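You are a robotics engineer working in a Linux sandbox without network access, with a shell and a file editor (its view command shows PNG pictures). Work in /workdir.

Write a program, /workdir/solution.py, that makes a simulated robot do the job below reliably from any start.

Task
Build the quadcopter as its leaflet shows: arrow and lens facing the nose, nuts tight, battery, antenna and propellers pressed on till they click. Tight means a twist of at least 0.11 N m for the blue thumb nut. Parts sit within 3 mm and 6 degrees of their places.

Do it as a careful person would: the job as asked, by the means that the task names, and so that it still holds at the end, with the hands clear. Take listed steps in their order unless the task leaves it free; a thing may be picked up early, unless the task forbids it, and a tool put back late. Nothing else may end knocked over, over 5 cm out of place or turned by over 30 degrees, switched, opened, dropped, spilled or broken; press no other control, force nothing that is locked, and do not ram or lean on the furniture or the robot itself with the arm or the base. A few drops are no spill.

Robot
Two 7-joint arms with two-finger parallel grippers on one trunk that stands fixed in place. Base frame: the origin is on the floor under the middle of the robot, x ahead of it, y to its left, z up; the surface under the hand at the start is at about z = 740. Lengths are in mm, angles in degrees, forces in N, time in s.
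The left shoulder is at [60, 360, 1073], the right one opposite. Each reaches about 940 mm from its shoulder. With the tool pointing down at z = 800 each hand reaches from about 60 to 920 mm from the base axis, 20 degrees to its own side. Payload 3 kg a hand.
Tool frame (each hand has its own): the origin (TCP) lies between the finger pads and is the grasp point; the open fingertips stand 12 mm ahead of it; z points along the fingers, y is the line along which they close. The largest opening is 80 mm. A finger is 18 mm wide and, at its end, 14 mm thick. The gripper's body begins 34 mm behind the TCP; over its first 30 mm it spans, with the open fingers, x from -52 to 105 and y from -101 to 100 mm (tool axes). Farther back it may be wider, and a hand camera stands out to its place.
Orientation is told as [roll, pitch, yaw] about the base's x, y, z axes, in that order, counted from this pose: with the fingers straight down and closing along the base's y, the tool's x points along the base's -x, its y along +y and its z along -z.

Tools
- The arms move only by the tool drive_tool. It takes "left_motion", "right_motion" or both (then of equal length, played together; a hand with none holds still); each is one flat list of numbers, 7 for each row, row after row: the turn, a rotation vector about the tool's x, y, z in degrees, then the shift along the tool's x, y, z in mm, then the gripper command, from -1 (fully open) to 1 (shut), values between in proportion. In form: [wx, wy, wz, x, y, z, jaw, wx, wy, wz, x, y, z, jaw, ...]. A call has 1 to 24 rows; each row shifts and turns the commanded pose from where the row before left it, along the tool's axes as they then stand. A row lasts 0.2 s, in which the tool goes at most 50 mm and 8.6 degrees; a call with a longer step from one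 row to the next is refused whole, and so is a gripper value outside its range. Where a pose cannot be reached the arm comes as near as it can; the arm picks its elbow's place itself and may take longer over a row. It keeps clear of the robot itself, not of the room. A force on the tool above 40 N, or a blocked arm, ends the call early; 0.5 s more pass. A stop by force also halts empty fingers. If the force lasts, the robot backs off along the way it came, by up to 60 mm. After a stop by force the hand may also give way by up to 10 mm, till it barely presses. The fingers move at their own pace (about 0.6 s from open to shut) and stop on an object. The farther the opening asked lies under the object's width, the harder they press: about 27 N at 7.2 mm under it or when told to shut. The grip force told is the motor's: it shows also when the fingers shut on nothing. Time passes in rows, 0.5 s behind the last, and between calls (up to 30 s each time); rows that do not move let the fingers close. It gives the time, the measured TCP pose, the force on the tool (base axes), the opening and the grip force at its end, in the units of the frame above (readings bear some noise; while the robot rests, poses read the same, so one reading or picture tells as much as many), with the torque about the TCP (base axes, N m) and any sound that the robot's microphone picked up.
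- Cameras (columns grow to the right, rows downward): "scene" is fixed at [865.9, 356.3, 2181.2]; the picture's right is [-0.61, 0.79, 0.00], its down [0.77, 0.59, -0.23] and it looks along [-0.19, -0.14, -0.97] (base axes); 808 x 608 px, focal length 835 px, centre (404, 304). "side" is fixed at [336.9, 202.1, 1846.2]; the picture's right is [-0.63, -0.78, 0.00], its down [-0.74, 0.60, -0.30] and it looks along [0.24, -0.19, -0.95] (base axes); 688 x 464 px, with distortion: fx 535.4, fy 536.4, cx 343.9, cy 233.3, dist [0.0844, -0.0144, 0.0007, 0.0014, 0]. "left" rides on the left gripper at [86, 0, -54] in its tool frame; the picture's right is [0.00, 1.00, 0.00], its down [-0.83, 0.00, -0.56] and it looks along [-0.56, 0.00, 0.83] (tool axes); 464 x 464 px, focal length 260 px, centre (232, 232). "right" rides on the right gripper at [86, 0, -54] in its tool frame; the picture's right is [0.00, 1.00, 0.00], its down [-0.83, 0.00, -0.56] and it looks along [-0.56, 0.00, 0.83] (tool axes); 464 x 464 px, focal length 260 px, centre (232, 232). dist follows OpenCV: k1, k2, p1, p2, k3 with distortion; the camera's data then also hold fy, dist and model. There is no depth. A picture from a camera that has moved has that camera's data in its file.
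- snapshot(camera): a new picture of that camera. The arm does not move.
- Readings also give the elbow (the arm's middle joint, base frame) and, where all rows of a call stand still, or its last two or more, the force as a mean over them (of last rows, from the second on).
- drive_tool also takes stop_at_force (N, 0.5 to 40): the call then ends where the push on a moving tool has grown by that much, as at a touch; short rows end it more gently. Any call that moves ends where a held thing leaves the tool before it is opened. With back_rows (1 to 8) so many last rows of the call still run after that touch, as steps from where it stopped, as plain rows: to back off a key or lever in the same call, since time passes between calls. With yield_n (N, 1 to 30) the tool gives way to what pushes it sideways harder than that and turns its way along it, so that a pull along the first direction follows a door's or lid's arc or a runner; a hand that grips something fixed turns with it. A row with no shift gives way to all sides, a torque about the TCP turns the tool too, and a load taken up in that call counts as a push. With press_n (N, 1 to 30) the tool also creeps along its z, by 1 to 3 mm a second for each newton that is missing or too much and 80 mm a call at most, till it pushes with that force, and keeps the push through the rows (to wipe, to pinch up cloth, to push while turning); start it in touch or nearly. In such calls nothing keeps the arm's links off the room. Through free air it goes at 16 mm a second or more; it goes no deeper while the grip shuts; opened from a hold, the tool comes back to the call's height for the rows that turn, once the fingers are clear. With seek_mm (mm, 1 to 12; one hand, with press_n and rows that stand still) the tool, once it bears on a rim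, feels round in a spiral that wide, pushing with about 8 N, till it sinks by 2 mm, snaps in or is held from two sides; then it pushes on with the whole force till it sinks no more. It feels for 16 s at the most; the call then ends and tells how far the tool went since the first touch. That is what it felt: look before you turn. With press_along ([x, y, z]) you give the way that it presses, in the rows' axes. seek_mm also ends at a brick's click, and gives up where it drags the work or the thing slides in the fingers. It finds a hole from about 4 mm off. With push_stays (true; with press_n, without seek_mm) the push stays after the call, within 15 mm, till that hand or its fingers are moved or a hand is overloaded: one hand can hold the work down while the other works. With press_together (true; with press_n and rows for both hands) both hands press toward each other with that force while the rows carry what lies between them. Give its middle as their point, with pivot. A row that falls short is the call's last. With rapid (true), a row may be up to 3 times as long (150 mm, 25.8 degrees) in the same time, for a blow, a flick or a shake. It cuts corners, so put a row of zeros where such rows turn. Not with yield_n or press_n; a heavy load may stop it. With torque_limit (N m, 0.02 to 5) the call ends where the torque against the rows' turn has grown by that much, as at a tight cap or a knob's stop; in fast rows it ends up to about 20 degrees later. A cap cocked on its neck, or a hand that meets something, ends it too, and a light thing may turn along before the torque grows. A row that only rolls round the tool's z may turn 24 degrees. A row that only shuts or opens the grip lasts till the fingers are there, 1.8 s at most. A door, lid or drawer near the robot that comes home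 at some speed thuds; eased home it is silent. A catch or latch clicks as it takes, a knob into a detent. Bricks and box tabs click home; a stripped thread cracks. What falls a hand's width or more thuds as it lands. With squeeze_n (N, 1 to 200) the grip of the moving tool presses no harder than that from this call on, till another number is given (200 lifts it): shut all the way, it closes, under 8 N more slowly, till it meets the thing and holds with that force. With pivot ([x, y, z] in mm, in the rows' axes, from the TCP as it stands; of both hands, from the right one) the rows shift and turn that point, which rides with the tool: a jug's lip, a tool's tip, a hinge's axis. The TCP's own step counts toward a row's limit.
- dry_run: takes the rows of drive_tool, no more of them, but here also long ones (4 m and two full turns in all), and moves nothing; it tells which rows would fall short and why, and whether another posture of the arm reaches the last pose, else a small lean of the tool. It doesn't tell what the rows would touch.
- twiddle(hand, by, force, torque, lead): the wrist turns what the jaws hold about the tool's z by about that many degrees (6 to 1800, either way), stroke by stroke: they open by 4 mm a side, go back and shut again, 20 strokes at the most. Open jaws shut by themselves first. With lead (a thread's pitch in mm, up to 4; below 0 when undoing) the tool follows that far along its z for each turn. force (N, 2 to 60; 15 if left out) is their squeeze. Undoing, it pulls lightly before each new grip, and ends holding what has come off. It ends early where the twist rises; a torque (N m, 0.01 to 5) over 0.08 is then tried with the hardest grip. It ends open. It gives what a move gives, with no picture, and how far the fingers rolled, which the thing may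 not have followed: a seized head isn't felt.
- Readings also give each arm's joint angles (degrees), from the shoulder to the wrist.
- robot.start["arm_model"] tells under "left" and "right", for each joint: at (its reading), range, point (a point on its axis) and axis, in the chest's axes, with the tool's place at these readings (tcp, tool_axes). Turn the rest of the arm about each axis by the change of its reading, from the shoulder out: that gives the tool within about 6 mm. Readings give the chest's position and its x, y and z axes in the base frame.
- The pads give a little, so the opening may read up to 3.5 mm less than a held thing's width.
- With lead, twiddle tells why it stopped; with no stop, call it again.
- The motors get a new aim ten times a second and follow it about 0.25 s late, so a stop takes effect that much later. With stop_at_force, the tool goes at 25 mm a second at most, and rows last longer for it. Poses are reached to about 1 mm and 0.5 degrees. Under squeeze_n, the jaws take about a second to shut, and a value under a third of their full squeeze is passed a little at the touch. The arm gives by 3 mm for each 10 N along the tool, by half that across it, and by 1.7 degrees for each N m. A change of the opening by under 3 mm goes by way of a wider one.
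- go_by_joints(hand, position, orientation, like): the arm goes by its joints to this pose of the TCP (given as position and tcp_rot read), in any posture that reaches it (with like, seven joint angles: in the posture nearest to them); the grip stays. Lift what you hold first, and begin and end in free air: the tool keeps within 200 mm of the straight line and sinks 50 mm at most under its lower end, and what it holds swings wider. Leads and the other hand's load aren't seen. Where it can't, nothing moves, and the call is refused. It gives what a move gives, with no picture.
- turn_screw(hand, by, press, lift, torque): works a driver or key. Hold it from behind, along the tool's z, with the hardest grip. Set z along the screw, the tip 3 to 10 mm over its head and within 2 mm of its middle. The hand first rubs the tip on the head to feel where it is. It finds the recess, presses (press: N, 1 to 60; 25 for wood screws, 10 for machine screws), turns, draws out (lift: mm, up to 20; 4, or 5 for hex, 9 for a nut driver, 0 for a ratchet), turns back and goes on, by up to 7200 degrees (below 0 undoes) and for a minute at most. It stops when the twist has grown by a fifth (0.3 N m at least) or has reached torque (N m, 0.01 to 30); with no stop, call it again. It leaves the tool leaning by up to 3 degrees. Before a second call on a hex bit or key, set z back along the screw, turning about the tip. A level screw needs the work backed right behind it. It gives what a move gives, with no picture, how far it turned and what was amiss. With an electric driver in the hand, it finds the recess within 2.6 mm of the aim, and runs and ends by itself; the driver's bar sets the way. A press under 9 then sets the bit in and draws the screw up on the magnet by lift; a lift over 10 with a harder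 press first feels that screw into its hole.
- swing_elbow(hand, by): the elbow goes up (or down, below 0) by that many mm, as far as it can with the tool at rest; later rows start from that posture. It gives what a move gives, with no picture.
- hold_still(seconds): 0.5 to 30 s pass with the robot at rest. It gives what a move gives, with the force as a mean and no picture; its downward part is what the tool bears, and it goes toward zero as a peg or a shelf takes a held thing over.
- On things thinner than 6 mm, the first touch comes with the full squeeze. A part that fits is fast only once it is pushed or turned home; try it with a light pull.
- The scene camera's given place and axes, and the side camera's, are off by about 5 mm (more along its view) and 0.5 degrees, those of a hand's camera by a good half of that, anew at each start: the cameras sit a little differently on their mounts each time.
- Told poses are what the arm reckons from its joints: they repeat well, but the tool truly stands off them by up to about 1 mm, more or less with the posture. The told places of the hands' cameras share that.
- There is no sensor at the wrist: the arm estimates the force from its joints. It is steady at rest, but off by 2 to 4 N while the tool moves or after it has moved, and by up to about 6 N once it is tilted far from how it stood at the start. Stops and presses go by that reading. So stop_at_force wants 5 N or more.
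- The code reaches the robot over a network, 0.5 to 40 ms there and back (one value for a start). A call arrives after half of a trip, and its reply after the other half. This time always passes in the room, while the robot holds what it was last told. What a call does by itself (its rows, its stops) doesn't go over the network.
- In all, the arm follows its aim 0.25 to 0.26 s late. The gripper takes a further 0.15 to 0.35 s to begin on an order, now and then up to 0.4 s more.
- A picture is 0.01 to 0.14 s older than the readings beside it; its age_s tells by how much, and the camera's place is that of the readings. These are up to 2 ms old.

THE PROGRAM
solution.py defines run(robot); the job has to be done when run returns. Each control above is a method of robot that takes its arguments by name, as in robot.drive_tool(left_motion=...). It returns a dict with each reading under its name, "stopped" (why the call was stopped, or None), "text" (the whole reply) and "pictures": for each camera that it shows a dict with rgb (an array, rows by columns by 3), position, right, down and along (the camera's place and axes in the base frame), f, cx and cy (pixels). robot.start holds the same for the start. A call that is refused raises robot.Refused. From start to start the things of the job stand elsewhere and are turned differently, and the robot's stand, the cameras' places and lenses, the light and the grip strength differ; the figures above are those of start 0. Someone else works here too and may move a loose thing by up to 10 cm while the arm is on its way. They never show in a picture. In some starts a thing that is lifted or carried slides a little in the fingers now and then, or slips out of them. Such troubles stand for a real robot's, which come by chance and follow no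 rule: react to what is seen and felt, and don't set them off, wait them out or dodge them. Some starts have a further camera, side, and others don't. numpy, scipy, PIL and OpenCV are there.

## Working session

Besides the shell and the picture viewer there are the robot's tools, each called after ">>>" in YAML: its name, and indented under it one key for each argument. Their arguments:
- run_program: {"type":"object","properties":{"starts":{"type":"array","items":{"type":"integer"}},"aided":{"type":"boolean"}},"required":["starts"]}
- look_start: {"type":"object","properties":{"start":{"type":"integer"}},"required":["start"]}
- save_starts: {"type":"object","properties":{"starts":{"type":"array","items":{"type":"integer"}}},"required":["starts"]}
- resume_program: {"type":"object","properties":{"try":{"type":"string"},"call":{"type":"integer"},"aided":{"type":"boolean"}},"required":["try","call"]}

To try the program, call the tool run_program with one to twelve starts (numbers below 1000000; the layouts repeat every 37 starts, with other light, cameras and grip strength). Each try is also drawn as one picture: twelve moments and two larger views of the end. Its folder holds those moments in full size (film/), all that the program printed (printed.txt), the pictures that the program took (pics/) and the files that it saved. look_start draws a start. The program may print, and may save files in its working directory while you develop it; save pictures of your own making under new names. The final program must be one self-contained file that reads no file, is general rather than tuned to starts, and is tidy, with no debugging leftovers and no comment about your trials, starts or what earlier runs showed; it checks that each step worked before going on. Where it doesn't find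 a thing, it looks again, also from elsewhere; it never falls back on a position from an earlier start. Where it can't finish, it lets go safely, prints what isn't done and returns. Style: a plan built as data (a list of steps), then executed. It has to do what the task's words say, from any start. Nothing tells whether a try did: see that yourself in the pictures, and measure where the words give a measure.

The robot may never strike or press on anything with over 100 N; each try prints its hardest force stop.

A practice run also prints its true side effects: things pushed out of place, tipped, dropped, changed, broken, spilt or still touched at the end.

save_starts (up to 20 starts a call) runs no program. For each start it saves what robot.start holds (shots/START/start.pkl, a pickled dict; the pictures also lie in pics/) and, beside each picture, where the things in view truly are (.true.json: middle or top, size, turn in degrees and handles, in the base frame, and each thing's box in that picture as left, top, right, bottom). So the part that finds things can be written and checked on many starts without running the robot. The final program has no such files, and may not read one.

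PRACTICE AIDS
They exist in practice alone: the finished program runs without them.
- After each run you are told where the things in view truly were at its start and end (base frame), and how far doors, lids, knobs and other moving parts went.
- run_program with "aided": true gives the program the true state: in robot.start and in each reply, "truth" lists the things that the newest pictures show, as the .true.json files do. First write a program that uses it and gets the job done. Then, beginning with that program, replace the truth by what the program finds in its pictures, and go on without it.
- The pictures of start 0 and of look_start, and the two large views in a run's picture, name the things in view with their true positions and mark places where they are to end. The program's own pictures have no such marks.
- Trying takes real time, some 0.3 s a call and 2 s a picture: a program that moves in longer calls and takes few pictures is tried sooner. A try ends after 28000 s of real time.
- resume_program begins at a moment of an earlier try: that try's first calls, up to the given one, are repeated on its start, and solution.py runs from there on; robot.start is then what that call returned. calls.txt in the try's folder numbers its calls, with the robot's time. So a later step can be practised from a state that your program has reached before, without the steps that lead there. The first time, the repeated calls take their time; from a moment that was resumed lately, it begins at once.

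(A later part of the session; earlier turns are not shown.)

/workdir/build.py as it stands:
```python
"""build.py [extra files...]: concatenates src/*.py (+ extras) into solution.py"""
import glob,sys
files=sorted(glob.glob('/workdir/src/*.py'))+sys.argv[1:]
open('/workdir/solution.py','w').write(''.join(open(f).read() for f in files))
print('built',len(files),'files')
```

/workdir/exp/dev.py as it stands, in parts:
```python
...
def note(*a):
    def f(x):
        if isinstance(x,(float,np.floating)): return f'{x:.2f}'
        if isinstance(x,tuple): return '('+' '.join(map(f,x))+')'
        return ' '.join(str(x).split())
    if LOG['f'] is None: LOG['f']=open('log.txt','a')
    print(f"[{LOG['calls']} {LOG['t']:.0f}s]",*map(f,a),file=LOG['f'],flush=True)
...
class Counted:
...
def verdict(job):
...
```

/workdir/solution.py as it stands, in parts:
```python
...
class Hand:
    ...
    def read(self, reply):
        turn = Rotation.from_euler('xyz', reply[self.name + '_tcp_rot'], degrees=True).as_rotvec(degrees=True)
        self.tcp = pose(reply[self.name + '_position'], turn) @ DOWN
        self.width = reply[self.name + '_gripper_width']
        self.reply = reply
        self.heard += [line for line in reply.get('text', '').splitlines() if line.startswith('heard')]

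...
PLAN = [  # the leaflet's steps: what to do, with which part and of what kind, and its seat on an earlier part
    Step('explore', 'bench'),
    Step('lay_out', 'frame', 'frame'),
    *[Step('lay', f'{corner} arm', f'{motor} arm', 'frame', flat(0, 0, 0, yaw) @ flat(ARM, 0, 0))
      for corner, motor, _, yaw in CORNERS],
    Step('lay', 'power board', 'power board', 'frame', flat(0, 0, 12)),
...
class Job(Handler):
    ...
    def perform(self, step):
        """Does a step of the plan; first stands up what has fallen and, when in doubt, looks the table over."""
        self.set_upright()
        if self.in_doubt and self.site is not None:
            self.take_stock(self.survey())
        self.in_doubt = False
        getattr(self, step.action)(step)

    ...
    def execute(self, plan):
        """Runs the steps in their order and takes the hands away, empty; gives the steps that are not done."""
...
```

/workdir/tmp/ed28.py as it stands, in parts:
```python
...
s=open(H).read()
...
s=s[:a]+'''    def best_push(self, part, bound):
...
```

View /workdir/tmp/sheet.png

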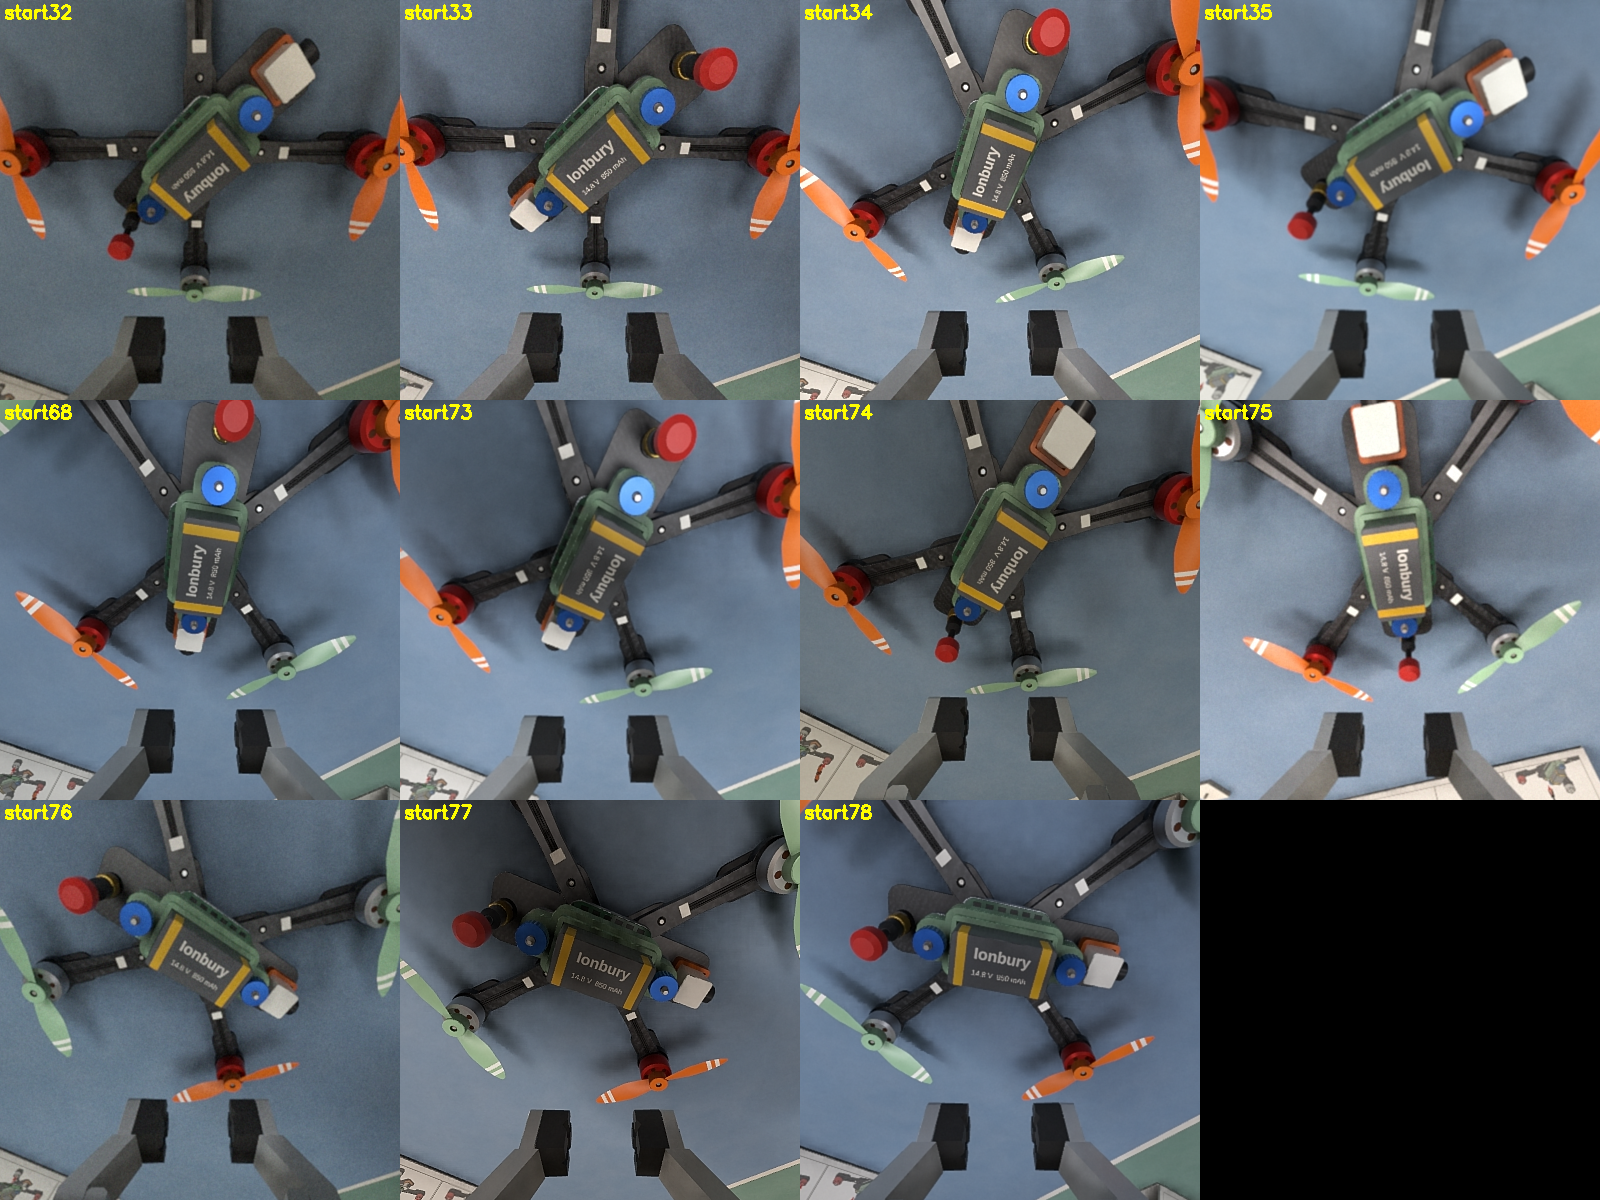

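```bash
cd /workdir && for d in runs/03[0-9]_* runs/04[0-3]_*; do printf "%s calls=%s %s\n" $d $(wc -l < $d/calls.txt) "$(tail -1 $d/printed.txt | cut -c1-50)"; done; sed -n 40,80p exp/dev.py; sed -n 100,167p src/e_hand.py; cat exp/cfg.json
```

```text
runs/030_start10 calls=644 DONE []
runs/030_start11 calls=703 DONE []
runs/030_start12 calls=647 DONE []
runs/030_start14 calls=654 DONE []
runs/030_start21 calls=668 DONE []
runs/030_start25 calls=600 DONE []
runs/031_start21 calls=676 
runs/032_start21 calls=577 
runs/033_start1 calls=928 VERDICT ['orange prop:[-200.4  131.7    0. ] 0 til
runs/033_start2 calls=575 VERDICT ['antenna:unseen']
runs/033_start3 calls=771 VERDICT ['green prop:[  60.  -121.1  -29. ] 0 tilt
runs/033_start4 calls=313 VERDICT ['canopy:[371.  385.7 -20. ] 45 tilt 0', '
runs/033_start5 calls=689 VERDICT ['antenna:unseen']
runs/033_start7 calls=689 VERDICT ['antenna:unseen']
runs/034_start3 calls=103 
runs/034_start4 calls=76 
runs/035_start17 calls=39 
runs/035_start18 calls=39 
runs/035_start19 calls=39 
runs/035_start20 calls=39 
runs/035_start22 calls=39 
runs/035_start23 calls=39 
runs/036_start11 calls=149 
runs/036_start14 calls=131 
runs/036_start25 calls=132 
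runs/036_start3 calls=87 
runs/036_start4 calls=192 
runs/036_start5 calls=165 
runs/037_start14 calls=158 
runs/037_start16 calls=135 
runs/037_start18 calls=99 
runs/037_start21 calls=143 
runs/037_start25 calls=139 
runs/037_start7 calls=168 
runs/038_start1 calls=659 VERDICT ['antenna:unseen']
runs/038_start16 calls=416 VERDICT ['red motor:[-148.7   13.2    0. ] -180 ti
runs/038_start18 calls=773 VERDICT ['antenna:unseen']
runs/038_start21 calls=712 VERDICT ['antenna:unseen']
runs/038_start25 calls=812 VERDICT ['antenna:unseen']
runs/038_start7 calls=669 VERDICT ['antenna:unseen']
runs/039_start0 calls=58 
runs/039_start13 calls=1052 VERDICT ['orange prop:[ 12.1 -80.7 -32. ] 0 tilt 0
runs/039_start16 calls=930 VERDICT ['antenna:unseen']
runs/039_start3 calls=967 VERDICT ['antenna:unseen']
runs/039_start8 calls=642 VERDICT ['antenna:unseen']
runs/039_start9 calls=757 VERDICT ['antenna:unseen']
runs/040_start0 calls=749 VERDICT ['antenna:unseen']
runs/040_start10 calls=725 VERDICT ['antenna:unseen']
runs/040_start11 calls=337 VERDICT ['camera:[ 442.1 -249.3   -4. ] -161 tilt 
runs/040_start14 calls=841 VERDICT ['antenna:unseen']
runs/040_start4 calls=405 VERDICT ['camera:[174.9  92.7  -4. ] -21 tilt 0', 
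runs/040_start6 calls=765 VERDICT ['orange prop:[ 294.  -155.7  -32. ] 0 til
runs/041_start10 calls=137 Setback: the antenna is not where it was
runs/041_start11 calls=153 Setback: no camera is to be seen
runs/041_start4 calls=82 
runs/041_start6 calls=141 Setback: the flight controller is not where it was
runs/042_start15 calls=616 VERDICT ['antenna:unseen']
runs/042_start17 calls=627 VERDICT ['antenna:unseen']
runs/042_start19 calls=662 VERDICT ['antenna:unseen']
runs/042_start20 calls=631 VERDICT ['antenna:unseen']
runs/042_start22 calls=723 VERDICT ['antenna:unseen']
runs/042_start23 calls=677 VERDICT ['antenna:unseen']
runs/043_start58 calls=763 The quadcopter is built.
runs/043_start61 calls=632 The quadcopter is built.
_look=Hand.look
def _rec(self):
    v=_look(self)
    pickle.dump(dict(call=LOG['calls'],h=self.name,img=v.image.astype(np.uint8),f=v.focal,c=v.centre,tcp=v.tcp,w=self.width,cam=(self.camera.nominal,self.camera.error,self.camera.gains),
        held=self.held and (self.held.kind.name,self.in_hand)),open('views.pkl','ab'))
    return v
Hand.look=_rec
def brief(hand):
    return ' | '.join(l for l in hand.reply['text'].split('\n') if not l.startswith(('left_','right_','chest','time')))
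def tru(robot,cam,*names):
    r=robot.snapshot(camera=cam); t=r.get('truth') or []
    t=t['things'] if isinstance(t,dict) else t
    return [(x['name'],x.get('centre'),x.get('yaw')) for x in t if any(n in x['name'] for n in names)]
def allowed(hand):
    return [l for l in hand.reply['text'].split('\n') if 'allow' in l]
def verdict(job):
    r=job.hands[0].robot.snapshot(camera='scene'); t=r.get('truth')
    if not t: return
    t=t['things'] if isinstance(t,dict) else t
    f=[x for x in t if 'frame' in x['name']][0]; F=flat(*f['centre'][:2],740,f['yaw']-90)@pose((-2,0,0)); out=[]
    want={'red motor':[(-45,74.5,20,0,360),(135,74.5,20,0,360)],'silver motor':[(45,74.5,20,0,360),(-135,74.5,20,0,360)],'board':[(0,0,20,90,180)],'controller':[(0,0,24,90,360)],'camera':[(0,74.7,18,90,360)],'canopy':[(0,0,30,90,180)],
      'orange prop':[(-45,120,37,0,1),(135,120,37,0,1)],'green prop':[(45,120,37,0,1),(-135,120,37,0,1)],'nut':[(0,44,41,0,1),(180,44,41,0,1)],'battery':[(0,0,48,90,180)],'antenna':[(180,71,40.5,0,1)]}
    for k,places in want.items():
        got=[x for x in t if k in x['name']]
        for a,rad,z,yaw,per in places:
            if not got: out.append(k+':unseen'); continue
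            p=apply(F@flat(0,0,0,a),(rad,0,z)); x=min(got,key=lambda x:np.linalg.norm(x['centre']-p)); d=x['centre']-p; e=wrap(x['yaw']-yaw_of(F)-a-yaw,per)
            if np.linalg.norm(d[:2])>(4.5 if 'prop' in k else 2.6) or abs(d[2])>1.1 or abs(e)>4.1 or x.get('tilt',0)>3: out.append(f'{k}:{d.round(1)} {e:.0f} tilt {x.get("tilt")}')
    note('VERDICT',out); print('VERDICT',out)

    def drive(self, poses, **options):
        """Runs through the poses; gives False where the robot stopped before the last."""
        for first in range(0, len(poses), 24):
            batch = poses[first:first + 24]
            self.read(self.robot.drive_tool(**{self.name + '_motion': self.rows(batch)}, **options))
            if "on the row's line" in self.reply['text']:
                way = unit(batch[-1][:3, 3] - self.aim[:3, 3])
                self.aim = min(batch, key=lambda T: np.linalg.norm(T[:3, 3] - self.tcp[:3, 3]))
                self.aim = shifted(self.aim, way * (way @ (self.tcp - self.aim)[:3, 3]))
                return False
            if self.halted(batch[-1]):
                self.aim = self.tcp
                return False
            self.aim = batch[-1]
        return True

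    def poses(self, goals, step=45.0):
        return [T for a, b in zip([self.aim, *goals], goals) for T in self.path(a, b, step)]

    def go(self, *goals, step=45.0, still=1, **options):
        poses = self.poses(goals, step)
        return self.drive(poses + poses[-1:] * still, **options)

    def roll(self, angle, step=22.0):
        """Turns the tool about its own z."""
        turns = np.linspace(0, angle, int(abs(angle) / step) + 2)[1:]
        return self.drive([self.aim @ flat(0, 0, 0, turn) for turn in turns])

    def unwind(self):
        """Takes the arm by its joints to its parking place, in about the posture that it had at the start."""
        if self.tcp[2, 3] < TABLE + 220:
            self.go(raised(self.tcp, TABLE + 220 - self.tcp[2, 3]), stop_at_force=10)
        if self.tcp[2, 3] > TABLE + 120:
            place, posture = self.parking[:3, 3].tolist(), list(self.robot.start[self.name + '_joint angles'])
            self.read(self.robot.go_by_joints(hand=self.name, position=place, orientation=[0, 0, 0], like=posture))
            self.aim = self.tcp

    def set_jaws(self, opening):
        self.opening = float(np.clip(opening, 0, 80))
        self.drive([self.aim] * 3)

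    def look(self):
        picture = self.robot.snapshot(camera=self.name)['pictures'][self.name]
        self.aim = self.tcp
        fingers = [(FINGER, self.tcp @ flat(0, 0, 0, a) @ pose((0, self.width / 2, 0))) for a in (0, 180)]
        return View(picture, self.camera, self.tcp, fingers)


def box_points(xs, ys, z, spacing):
    sides = [np.linspace(a, b, int(np.ceil((b - a) / spacing)) + 1) for a, b in (xs, ys)]
    return grid(*sides, z).reshape(-1, 3)


FINGER_POINTS = np.vstack([box_points((-5.5, 5.5), (0, 14), 12.5, 4), box_points((-9, 9), (0, 14), 9, 4.5),
                           box_points((-10, 10), (19, 19), -9, 4), box_points((-11, 11), (26, 26), -20, 4)])
BODY_POINTS = np.vstack([box_points((-20, 20), (-101, 101), -35, 9), box_points((-52, -27), (-16, 16), -47, 9),
                         box_points((74, 110), (-13, 13), -51, 9), box_points((28, 74), (0, 0), -72, 9),
                         box_points((-32, 32), (-103, 103), -62, 16), box_points((-32, 32), (-103, 103), -100, 32),
                         *[np.c_[circle(r), np.full(20, z)]
                           for r, z in ((50, -110), (58, -160), (64, -220), (64, -280))]])
FOREARM_POINTS = np.vstack([box_points((-44, -44), (-55, 130), -20, 20), box_points((-20, 100), (-55, 130), -46, 20),
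                            box_points((130, 280), (-55, 95), -46, 30)])


def finger_points(opening):
    one = FINGER_POINTS + (0, opening / 2, 0)
    return np.vstack([one, one * (1, -1, 1)])
{"drop":0.0,"cap":1400}
```

```bash
cd /workdir && diff -r src tmp/src_C && cat > exp/e22.py <<'EOF'

T0=time.time()
class Watched(Counted):
    def __getattr__(s,n):
        inner=Counted.__getattr__(s,n)
        def call(**k):
            r=inner(**k)
            if r.get('stopped') and 'as much as was asked' not in str(r['stopped']):
                note('STOP',n,r['stopped'],[f.name for f in traceback.extract_stack()[-8:-1]],{x:r[x] for x in r if x.endswith(('position','tcp_rot','contact_force'))})
            return r
        return call
def run(robot):
    job=Job(Watched(robot,robot.start)); perform=job.perform
    def logged(step): note('STEP',step.action,step.name); perform(step)
    job.perform=logged
    left=job.execute(PLAN)
    print('Not done' if left else 'Built',[s.name for s in left]); verdict(job); note('END',time.process_time(),time.time()-T0)
EOF
python build.py exp/dev.py exp/e22.py && python -c "import ast;ast.parse(open('solution.py').read())"
```

```text
built 11 files
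```

>>> run_program:
  starts: [75,43,48,50]
  aided: true

```text
start 75: the program ran to its end; ended at 1123 s after 702 calls; force stops 0; side effects: none; picture: runs/049_start75/film.png
truly, at the start (base frame, mm): carbon frame middle [719.0, 160.0, 766.0], turned -70.0 degrees; red motor arm middle [779.0, 279.0, 760.0], turned -19.0 degrees; silver motor arm middle [588.0, 396.0, 760.0], turned 9.0 degrees; red motor arm middle [583.0, 453.0, 760.0], turned -2.0 degrees; silver motor arm middle [568.0, 280.0, 760.0], turned -90.0 degrees; green power board middle [735.0, 402.0, 748.0], turned 19.0 degrees; blue flight controller middle [842.0, 460.0, 744.0], turned -119.0 degrees; white camera middle [745.0, -186.0, 754.0], turned 150.0 degrees; green canopy middle [737.0, 537.0, 750.0], turned -106.0 degrees; orange propeller middle [616.0, -78.0, 745.0], turned -74.0 degrees; green propeller middle [685.0, 53.0, 745.0], turned 91.0 degrees; orange propeller middle [898.0, -267.0, 745.0], turned 58.0 degrees; green propeller middle [604.0, -15.0, 745.0], turned -90.0 degrees; blue thumb nut middle [802.0, 34.0, 746.0], turned -177.0 degrees; blue thumb nut middle [670.0, -202.0, 746.0], turned 147.0 degrees; yellow banded battery middle [774.0, -98.0, 753.0], turned 110.0 degrees
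truly, at the end (base frame, mm): carbon frame middle [538.0, 174.0, 766.0], turned -146.0 degrees; red motor arm middle [526.0, 99.0, 760.0], turned -99.0 degrees; silver motor arm middle [612.0, 158.0, 760.0], turned -11.0 degrees; red motor arm middle [552.0, 246.0, 760.0], turned 81.0 degrees; silver motor arm middle [466.0, 185.0, 760.0], turned 171.0 degrees; green power board middle [539.0, 173.0, 760.0], turned 34.0 degrees; blue flight controller middle [539.0, 173.0, 764.0], turned -146.0 degrees; white camera middle [497.0, 235.0, 758.0], turned -145.0 degrees; green canopy middle [540.0, 173.0, 770.0], turned -146.0 degrees; orange propeller middle [558.0, 291.0, 777.0], turned 81.0 degrees; green propeller middle [657.0, 149.0, 777.0], turned -11.0 degrees; orange propeller middle [519.0, 54.0, 777.0], turned 94.0 degrees; green propeller middle [421.0, 192.0, 777.0], turned -175.0 degrees; blue thumb nut middle [514.0, 209.0, 781.0], turned 105.0 degrees; blue thumb nut middle [564.0, 136.0, 781.0], turned 16.0 degrees; yellow banded battery middle [540.0, 173.0, 788.0], turned -146.0 degrees
Setback: the left hand was stopped on its way: stopped in row 7 (left hand): the held thing left the tool; the commanded pose is now the measured one
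Setback: the silver arm is not where it was
Built []
VERDICT ['antenna:unseen']

start 43: the program ran to its end; ended at 1140 s after 707 calls; force stops 0; side effects: none; picture: runs/049_start43/film.png
truly, at the start (base frame, mm): carbon frame middle [647.0, 64.0, 766.0], turned -86.0 degrees; red motor arm middle [605.0, 230.0, 760.0], turned 2.0 degrees; silver motor arm middle [675.0, 461.0, 760.0], turned -52.0 degrees; red motor arm middle [473.0, 11.0, 760.0], turned 95.0 degrees; silver motor arm middle [591.0, 178.0, 760.0], turned -1.0 degrees; green power board middle [726.0, 232.0, 748.0], turned -14.0 degrees; blue flight controller middle [763.0, 495.0, 744.0], turned 81.0 degrees; white camera middle [780.0, 111.0, 754.0], turned -27.0 degrees; green canopy middle [846.0, 377.0, 750.0], turned 124.0 degrees; orange propeller middle [793.0, -240.0, 746.0], turned -86.0 degrees; green propeller middle [583.0, -136.0, 745.0], turned -129.0 degrees; orange propeller middle [677.0, -153.0, 745.0], turned 9.0 degrees; green propeller middle [781.0, -65.0, 745.0], turned 3.0 degrees; blue thumb nut middle [665.0, -324.0, 746.0], turned -92.0 degrees; blue thumb nut middle [730.0, -124.0, 746.0], turned -125.0 degrees; yellow banded battery middle [545.0, -292.0, 753.0], turned -141.0 degrees
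truly, at the end (base frame, mm): carbon frame middle [449.0, -1.0, 766.0], turned -52.0 degrees; red motor arm middle [524.0, -8.0, 760.0], turned -6.0 degrees; silver motor arm middle [458.0, 74.0, 760.0], turned 85.0 degrees; red motor arm middle [376.0, 7.0, 760.0], turned 175.0 degrees; silver motor arm middle [441.0, -74.0, 760.0], turned -97.0 degrees; green power board middle [450.0, 0.0, 760.0], turned -52.0 degrees; blue flight controller middle [450.0, 0.0, 764.0], turned -52.0 degrees; white camera middle [392.0, -47.0, 758.0], turned -52.0 degrees; green canopy middle [450.0, 0.0, 770.0], turned 128.0 degrees; orange propeller middle [569.0, -13.0, 777.0], turned -5.0 degrees; green propeller middle [436.0, -119.0, 777.0], turned 83.0 degrees; orange propeller middle [331.0, 11.0, 777.0], turned -5.0 degrees; green propeller middle [462.0, 119.0, 777.0], turned 85.0 degrees; blue thumb nut middle [485.0, 27.0, 781.0], turned 173.0 degrees; blue thumb nut middle [416.0, -27.0, 781.0], turned -159.0 degrees; yellow banded battery middle [450.0, 0.0, 788.0], turned 128.0 degrees
Setback: the antenna did not stay where it was laid
Built []
VERDICT ['antenna:unseen']

start 48: the program ran to its end; ended at 1193 s after 735 calls; force stops 0; side effects: none; picture: runs/049_start48/film.png
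truly, at the start (base frame, mm): carbon frame middle [709.0, 151.0, 766.0], turned 98.0 degrees; red motor arm middle [494.0, 57.0, 760.0], turned 22.0 degrees; silver motor arm middle [540.0, 456.0, 760.0], turned 44.0 degrees; red motor arm middle [767.0, 394.0, 760.0], turned -69.0 degrees; silver motor arm middle [658.0, 330.0, 760.0], turned 133.0 degrees; green power board middle [725.0, 535.0, 748.0], turned -146.0 degrees; blue flight controller middle [915.0, 426.0, 744.0], turned 115.0 degrees; white camera middle [917.0, -179.0, 754.0], turned -1.0 degrees; green canopy middle [510.0, 194.0, 750.0], turned 169.0 degrees; orange propeller middle [524.0, -93.0, 745.0], turned -83.0 degrees; green propeller middle [720.0, 27.0, 745.0], turned 80.0 degrees; orange propeller middle [518.0, -194.0, 745.0], turned -66.0 degrees; green propeller middle [587.0, -300.0, 745.0], turned 120.0 degrees; blue thumb nut middle [891.0, -252.0, 746.0], turned 70.0 degrees; blue thumb nut middle [789.0, -317.0, 746.0], turned -16.0 degrees; yellow banded battery middle [712.0, -194.0, 753.0], turned 180.0 degrees
truly, at the end (base frame, mm): carbon frame middle [443.0, -11.0, 766.0], turned 46.0 degrees; red motor arm middle [445.0, -84.0, 760.0], turned -87.0 degrees; silver motor arm middle [368.0, -12.0, 760.0], turned -178.0 degrees; red motor arm middle [439.0, 64.0, 760.0], turned 93.0 degrees; silver motor arm middle [516.0, -7.0, 760.0], turned 3.0 degrees; green power board middle [441.0, -10.0, 760.0], turned -134.0 degrees; blue flight controller middle [441.0, -10.0, 764.0], turned 46.0 degrees; white camera middle [496.0, -61.0, 758.0], turned 46.0 degrees; green canopy middle [441.0, -10.0, 770.0], turned -134.0 degrees; orange propeller middle [437.0,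 110.0, 777.0], turned 93.0 degrees; green propeller middle [562.0, -5.0, 777.0], turned 3.0 degrees; orange propeller middle [447.0, -130.0, 777.0], turned -87.0 degrees; green propeller middle [322.0, -14.0, 777.0], turned -178.0 degrees; blue thumb nut middle [410.0, 21.0, 781.0], turned 20.0 degrees; blue thumb nut middle [474.0, -40.0, 781.0], turned -69.0 degrees; yellow banded battery middle [441.0, -10.0, 788.0], turned -134.0 degrees
Built []
VERDICT ['antenna:unseen']

start 50: the program ran to its end; ended at 1312 s after 767 calls; force stops 0; side effects: none; picture: runs/049_start50/film.png
truly, at the start (base frame, mm): carbon frame middle [583.0, -36.0, 766.0], turned 91.0 degrees; red motor arm middle [679.0, 81.0, 760.0], turned -7.0 degrees; silver motor arm middle [804.0, 468.0, 760.0], turned -75.0 degrees; red motor arm middle [562.0, 378.0, 760.0], turned -141.0 degrees; silver motor arm middle [508.0, 194.0, 760.0], turned -176.0 degrees; green power board middle [449.0, 46.0, 748.0], turned 180.0 degrees; blue flight controller middle [833.0, 352.0, 744.0], turned -93.0 degrees; white camera middle [618.0, -345.0, 754.0], turned -4.0 degrees; green canopy middle [719.0, 229.0, 750.0], turned 146.0 degrees; orange propeller middle [684.0, -131.0, 745.0], turned -108.0 degrees; green propeller middle [470.0, -183.0, 745.0], turned 18.0 degrees; orange propeller middle [704.0, -250.0, 745.0], turned 75.0 degrees; green propeller middle [467.0, -365.0, 745.0], turned 107.0 degrees; blue thumb nut middle [837.0, -320.0, 746.0], turned 93.0 degrees; blue thumb nut middle [801.0, -371.0, 746.0], turned 165.0 degrees; yellow banded battery middle [554.0, -260.0, 753.0], turned 152.0 degrees
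truly, at the end (base frame, mm): carbon frame middle [452.0, 10.0, 766.0], turned 73.0 degrees; red motor arm middle [486.0, -55.0, 760.0], turned -61.0 degrees; silver motor arm middle [385.0, -24.0, 760.0], turned -153.0 degrees; red motor arm middle [414.0, 75.0, 760.0], turned 120.0 degrees; silver motor arm middle [515.0, 47.0, 760.0], turned 30.0 degrees; green power board middle [450.0, 10.0, 760.0], turned -107.0 degrees; blue flight controller middle [450.0, 10.0, 764.0], turned 73.0 degrees; white camera middle [523.0, -11.0, 758.0], turned 73.0 degrees; green canopy middle [450.0, 10.0, 770.0], turned -107.0 degrees; orange propeller middle [509.0, -94.0, 777.0], turned -61.0 degrees; green propeller middle [555.0, 70.0, 777.0], turned 30.0 degrees; orange propeller middle [391.0, 115.0, 777.0], turned 120.0 degrees; green propeller middle [344.0, -44.0, 777.0], turned -153.0 degrees; blue thumb nut middle [493.0, -2.0, 781.0], turned -16.0 degrees; blue thumb nut middle [408.0, 23.0, 781.0], turned 96.0 degrees; yellow banded battery middle [450.0, 10.0, 788.0], turned -107.0 degrees
Setback: the hand met something over the silver arm
Setback: the hand met something over the silver arm
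Setback: the hand met something over the silver arm
Setback: the fingers missed the nut
Setback: the nut is not where it was
Built []
VERDICT ['antenna:unseen']
```

```bash
cd /workdir && cp tmp/final_C.py solution.py; for d in runs/049_*; do echo == $d; grep "STOP\|SETBACK\|push\|END\|VERDICT" $d/log.txt | cut -c1-520; done
```

```text
== runs/049_start43
[543 845s] SETBACK the antenna did not stay where it was laid
[652 1025s] push green propeller right [787.42 -97.92 755.5 -2.62 -14.85 -19.89] 80 [-61.44 -43.02 0. ] [-22.46 54.49 0. 0. 0. -56.57] 11.53
[659 1070s] pushed [-60.35 -42.58 -0.65] [0.3 0.6 0.6] None
[707 1140s] VERDICT ['antenna:unseen']
[707 1140s] END 129.90 1616.39
== runs/049_start48
[227 371s] push flight controller left [898.52 439.98 755.58 2.62 -29.92 9.77] 80 [-24.75 24.75 0. ] [ -2.89 18.13 0. 0. 0. -25.02] 15.35
[234 391s] pushed [-23.97 23.94 0.14] [ 0.9 -1.6 -0.2] None
[735 1193s] VERDICT ['antenna:unseen']
[735 1193s] END 91.99 1620.71
== runs/049_start50
[142 226s] STOP drive_tool stopped in row 2 (left hand): the arm was blocked (hand on something outside); the commanded pose is now the measured one ['lay', 'insert', 'fetch', 'take', 'approach', 'go', 'drive'] {'left_position': [808.4, 471.1, 841.3], 'left_tcp_rot': [1.7, 0.0, -75.1], 'left_contact_force': [-0.4, -1.6, 0.7], 'right_position': [347.8, -500.5, 1120.2], 'right_tcp_rot': [-0.1, 0.2, 0.3], 'right_contact_force': [-1.6, -1.2, -0.8], 'chest position': [0.1, -0.3, 1073.0]}
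[143 227s] SETBACK the hand met something over the silver arm
[173 274s] STOP drive_tool stopped in row 3 (left hand): the arm was blocked (hand on something outside); the commanded pose is now the measured one ['lay', 'insert', 'fetch', 'take', 'approach', 'go', 'drive'] {'left_position': [809.3, 470.8, 839.2], 'left_tcp_rot': [-1.6, -0.3, 104.7], 'left_contact_force': [-1.2, -1.2, -0.4], 'right_position': [343.1, -498.9, 1120.4], 'right_tcp_rot': [-0.2, 0.1, -0.3], 'right_contact_force': [-1.2, -1.0, -0.3], 'chest position': [-0.1, -0.3, 1073.0]}
[174 275s] SETBACK the hand met something over the silver arm
[204 321s] STOP drive_tool stopped in row 3 (left hand): the arm was blocked (hand on something outside); the commanded pose is now the measured one ['lay', 'insert', 'fetch', 'take', 'approach', 'go', 'drive'] {'left_position': [808.5, 472.9, 842.0], 'left_tcp_rot': [1.4, 0.3, -75.1], 'left_contact_force': [0.9, 1.1, -1.1], 'right_position': [344.2, -498.8, 1120.9], 'right_tcp_rot': [0.0, 0.3, -0.1], 'right_contact_force': [-1.3, -0.1, 0.6], 'chest position': [0.0, -0.3, 1073.0]}
[205 322s] SETBACK the hand met something over the silver arm
[350 551s] push nut right [ 880.31 -375.61 755.5 5.24 -14.38 39.77] 80 [-33.81 9.06 0. ] [ -7.17 6.58 0. 0. 0. -37.79] 87.86
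[358 608s] pushed [-33.9 9.39 -0.19] [-0.5 -0.3 -0.5] None
[446 812s] SETBACK the fingers missed the nut
[451 828s] SETBACK the nut is not where it was
[767 1312s] VERDICT ['antenna:unseen']
[767 1312s] END 165.05 1810.78
== runs/049_start75
[104 161s] STOP drive_tool stopped in row 7 (left hand): the held thing left the tool; the commanded pose is now the measured one ['lay', 'insert', 'view_drone', 'travel', 'follow', 'go', 'drive'] {'left_position': [432.1, 53.6, 810.1], 'left_tcp_rot': [-0.4, 0.0, -95.6], 'left_contact_force': [0.4, 2.0, 0.0], 'right_position': [343.7, -499.8, 1116.8], 'right_tcp_rot': [0.4, -0.1, -0.2], 'right_contact_force': [1.1, 1.7, 0.1], 'chest position': [0.1, 0.9, 1072.7]}
[104 161s] SETBACK the left hand was stopped on its way: stopped in row 7 (left hand): the held thing left the tool; the commanded pose is now the measured one
[186 291s] SETBACK the silver arm is not where it was
[702 1122s] VERDICT ['antenna:unseen']
[702 1122s] END 95.15 1646.42
```

```bash
cd /workdir && cmp solution.py tmp/final_C.py && ls runs/049_start50/film; grep -n "" runs/049_start50/log.txt | sed -n '/STEP lay.*left arm/,$p' | grep -v "search\|drone\|load\|line" | awk -F'[][ ]' '$2>130 && $2<250' | cut -c1-220 | head -50; ls runs/049_start50/pics | grep -E "^1[45][0-9]_.*png|^2[0-4][0-9]_left.png"
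```

```text
00_0s.png
01_42s.png
02_103s.png
03_146s.png
04_204s.png
05_315s.png
06_449s.png
07_650s.png
08_903s.png
09_1059s.png
10_1236s.png
11_1312s.png
91:[134 214s] lower [-0.15 -0.12 0.08 -0.09 -0.05 -0.06] [0. 1.5 5.6] False []
94:[139 218s] RESULT rear left arm [ 0.02 -0.14 0.04 0.08 0.01 -0.13] 0.72 382
95:[139 218s] STEP lay rear right arm
96:[139 218s] fetch silver arm [804.14 466.05] 10.94 0.81 (9.16 left)
97:[141 224s] sight silver arm [-0.73 0.39 0.03 -0.01 -0.01 -0.08] 0.73 0.73
98:[142 226s] STOP drive_tool stopped in row 2 (left hand): the arm was blocked (hand on something outside); the commanded pose is now the measured one ['lay', 'insert', 'fetch', 'take', 'approach', 'go', 'drive'] {'left
99:[143 227s]  True
100:[143 227s] SETBACK the hand met something over the silver arm
101:[143 227s] STEP lay rear right arm
113:[169 248s] fetch silver arm [804.07 466.31] 16.50 0.81 (14.05 left)
114:[172 272s] sight silver arm [-0.19 0.51 -0.01 0.03 -0.02 -0.25] 0.79 0.79
115:[173 274s] STOP drive_tool stopped in row 3 (left hand): the arm was blocked (hand on something outside); the commanded pose is now the measured one ['lay', 'insert', 'fetch', 'take', 'approach', 'go', 'drive'] {'lef
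116:[174 275s]  True
117:[174 275s] SETBACK the hand met something over the silver arm
118:[174 275s] STEP lay rear right arm
130:[200 295s] fetch silver arm [804.04 466.02] 18.95 0.81 (17.15 left)
131:[203 319s] sight silver arm [-0.77 0.21 -0.1 -0. -0.01 -0.11] 0.72 0.72
132:[204 321s] STOP drive_tool stopped in row 3 (left hand): the arm was blocked (hand on something outside); the commanded pose is now the measured one ['lay', 'insert', 'fetch', 'take', 'approach', 'go', 'drive'] {'lef
133:[205 322s]  True
134:[205 322s] SETBACK the hand met something over the silver arm
135:[205 322s] STEP lay rear right arm
147:[231 343s] fetch silver arm [804. 465.9] 20.30 0.81 (17.84 left)
148:[234 367s] sight silver arm [-0.6 0.33 -0. 0.03 0. -0.15] 0.79 0.80
149:[236 370s] sight silver arm [-0.05 0. -0.16 0.02 0.02 -0.04] 0.79 0.79
150:[238 373s] down [ 0.24 0.46 -0.57 -0.15 -0.28 -0.12] [1.7 0.1 1.1] None
151:[239 375s] shut 14.10 14.50 [ 0.7 0.5 -0.3]
152:[240 375s] held ([ 0.33 -0.62 -0.15 0.2 -0.08 0.23] 0.75 [ -5.07 0.24 15.02 0.56 0.56 179.88])
159:[248 390s] lower [ 0.04 -0.34 0.31 0.03 -0.12 -0.07] [-1.2 -0.4 5.8] False []
140_left.png
143_left.png
147_left.png
150_left.png
153_left.png
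159_left.png
200_left.png
207_left.png
210_left.png
213_left.png
216_left.png
219_left.png
222_left.png
225_left.png
228_left.png
233_left.png
239_left.png
243_left.png
246_left.png
249_left.png
```

View /workdir/runs/049_start50/film.png

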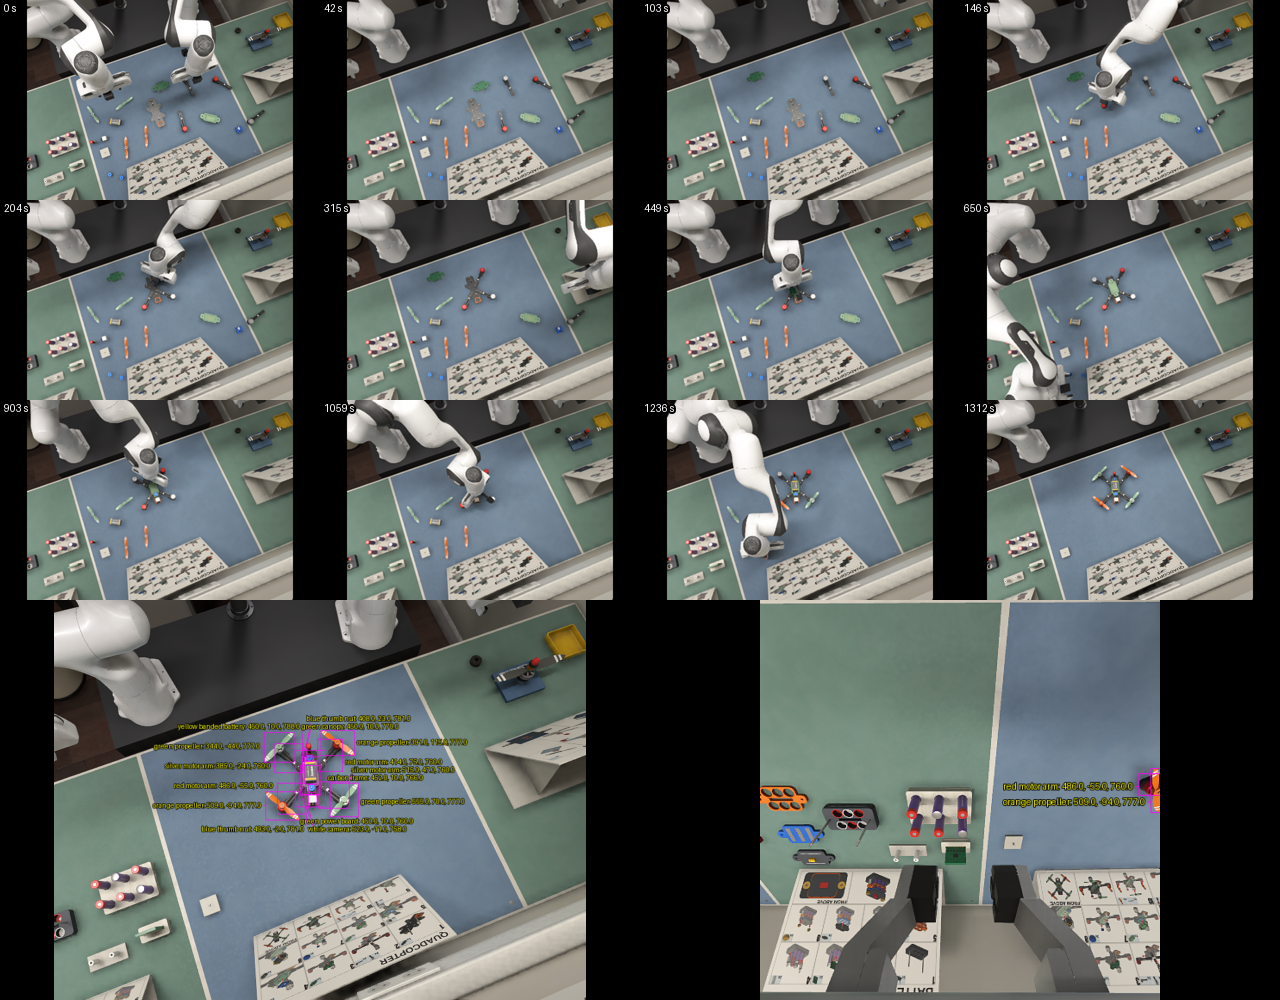

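```bash
cd /workdir && cmp solution.py runs/048_start73/solution.py && echo "same as tested" && python -c "import ast;ast.parse(open('solution.py').read());print('parses')"; sed -n 1,30p solution.py; grep -n -i "trial\|truth\|debug\|open(\|pickle\|note(\|traceback\|layout\|earlier run" solution.py; grep -n "print(" solution.py; grep -n "#" solution.py | grep -v "\-\-\-\-" | cut -c1-150; for n in 34 35 36 68; do echo $n; cat runs/045_start$n/printed.txt | cut -c1-130 | sort | uniq -c; done
```

```text
same as tested
parses
"""Builds the quadcopter as its leaflet shows.

The hand cameras find the parts by colour and measure their poses by fitting models to the edges in the pictures.
PLAN lists the leaflet's steps; Job runs them, checks each one, and tries it again after a setback.
"""
import collections
import copy
import functools
import itertools

import cv2
import numpy as np
from numpy.linalg import inv
from scipy.spatial import ConvexHull, cKDTree
from scipy.spatial.transform import Rotation


# ---------------------------------------------------------------- poses (4 x 4 matrices, mm and degrees)

def pose(p=(0, 0, 0), rot=(0, 0, 0)):
    """The pose with position p and rotation vector rot."""
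    T = np.eye(4)
    T[:3, :3] = Rotation.from_rotvec(np.array(rot, float), degrees=True).as_matrix()
    T[:3, 3] = p
    return T


def flat(x, y, z, yaw=0.0):
    return pose((x, y, z), (0, 0, yaw))

2119:                print('Setback:', setback)
2148:        print('Not done:', ', '.join(f'{step.action} {step.name}' for step in left))
2150:        print('The quadcopter is built.')
506:TINTS = {  # as a camera without colour cast sees them: colour, spread by shade, spread by glare, noise
533:        image += np.clip((view.smooth - 240) / 12, 0, 1) * (image.max(2, keepdims=True) - image)  # burnt-out channels
549:        likely['white'] += 0.45 * likely['dark in glare']  # bare metal in shade looks the same
942:PLAN = [  # the leaflet's steps: what to do, with which part and of what kind, and its seat on an earlier part
1951:            for part in parts[1:]:  # glare can draw a part to a wrong edge, so the next fit starts from the seats
34
      1 Setback: the left hand was stopped on its way: stopped in row 13 (left hand): the held thing left the tool; the commanded pose is 
      1 The quadcopter is built.
35
      1 Setback: the power board slipped out
      1 Setback: the red arm is not where it was
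      1 Setback: the right hand was stopped on its way: stopped in row 11 (right hand): the held thing left the tool; the commanded pose i
      1 The quadcopter is built.
36
      1 Not done: click rear left propeller, click rear right propeller, inspect quadcopter
     12 Setback: the orange propeller is out of reach
      1 Setback: the red arm is not where it was
68
      1 Setback: the battery is not where it was
      1 Setback: the right hand was stopped on its way: stopped in row 8 (right hand): the held thing left the tool; the commanded pose is
      1 Setback: the silver arm slipped out
      1 The quadcopter is built.
grep: warning: stray \ before -
grep: warning: stray \ before -
grep: warning: stray \ before -
```

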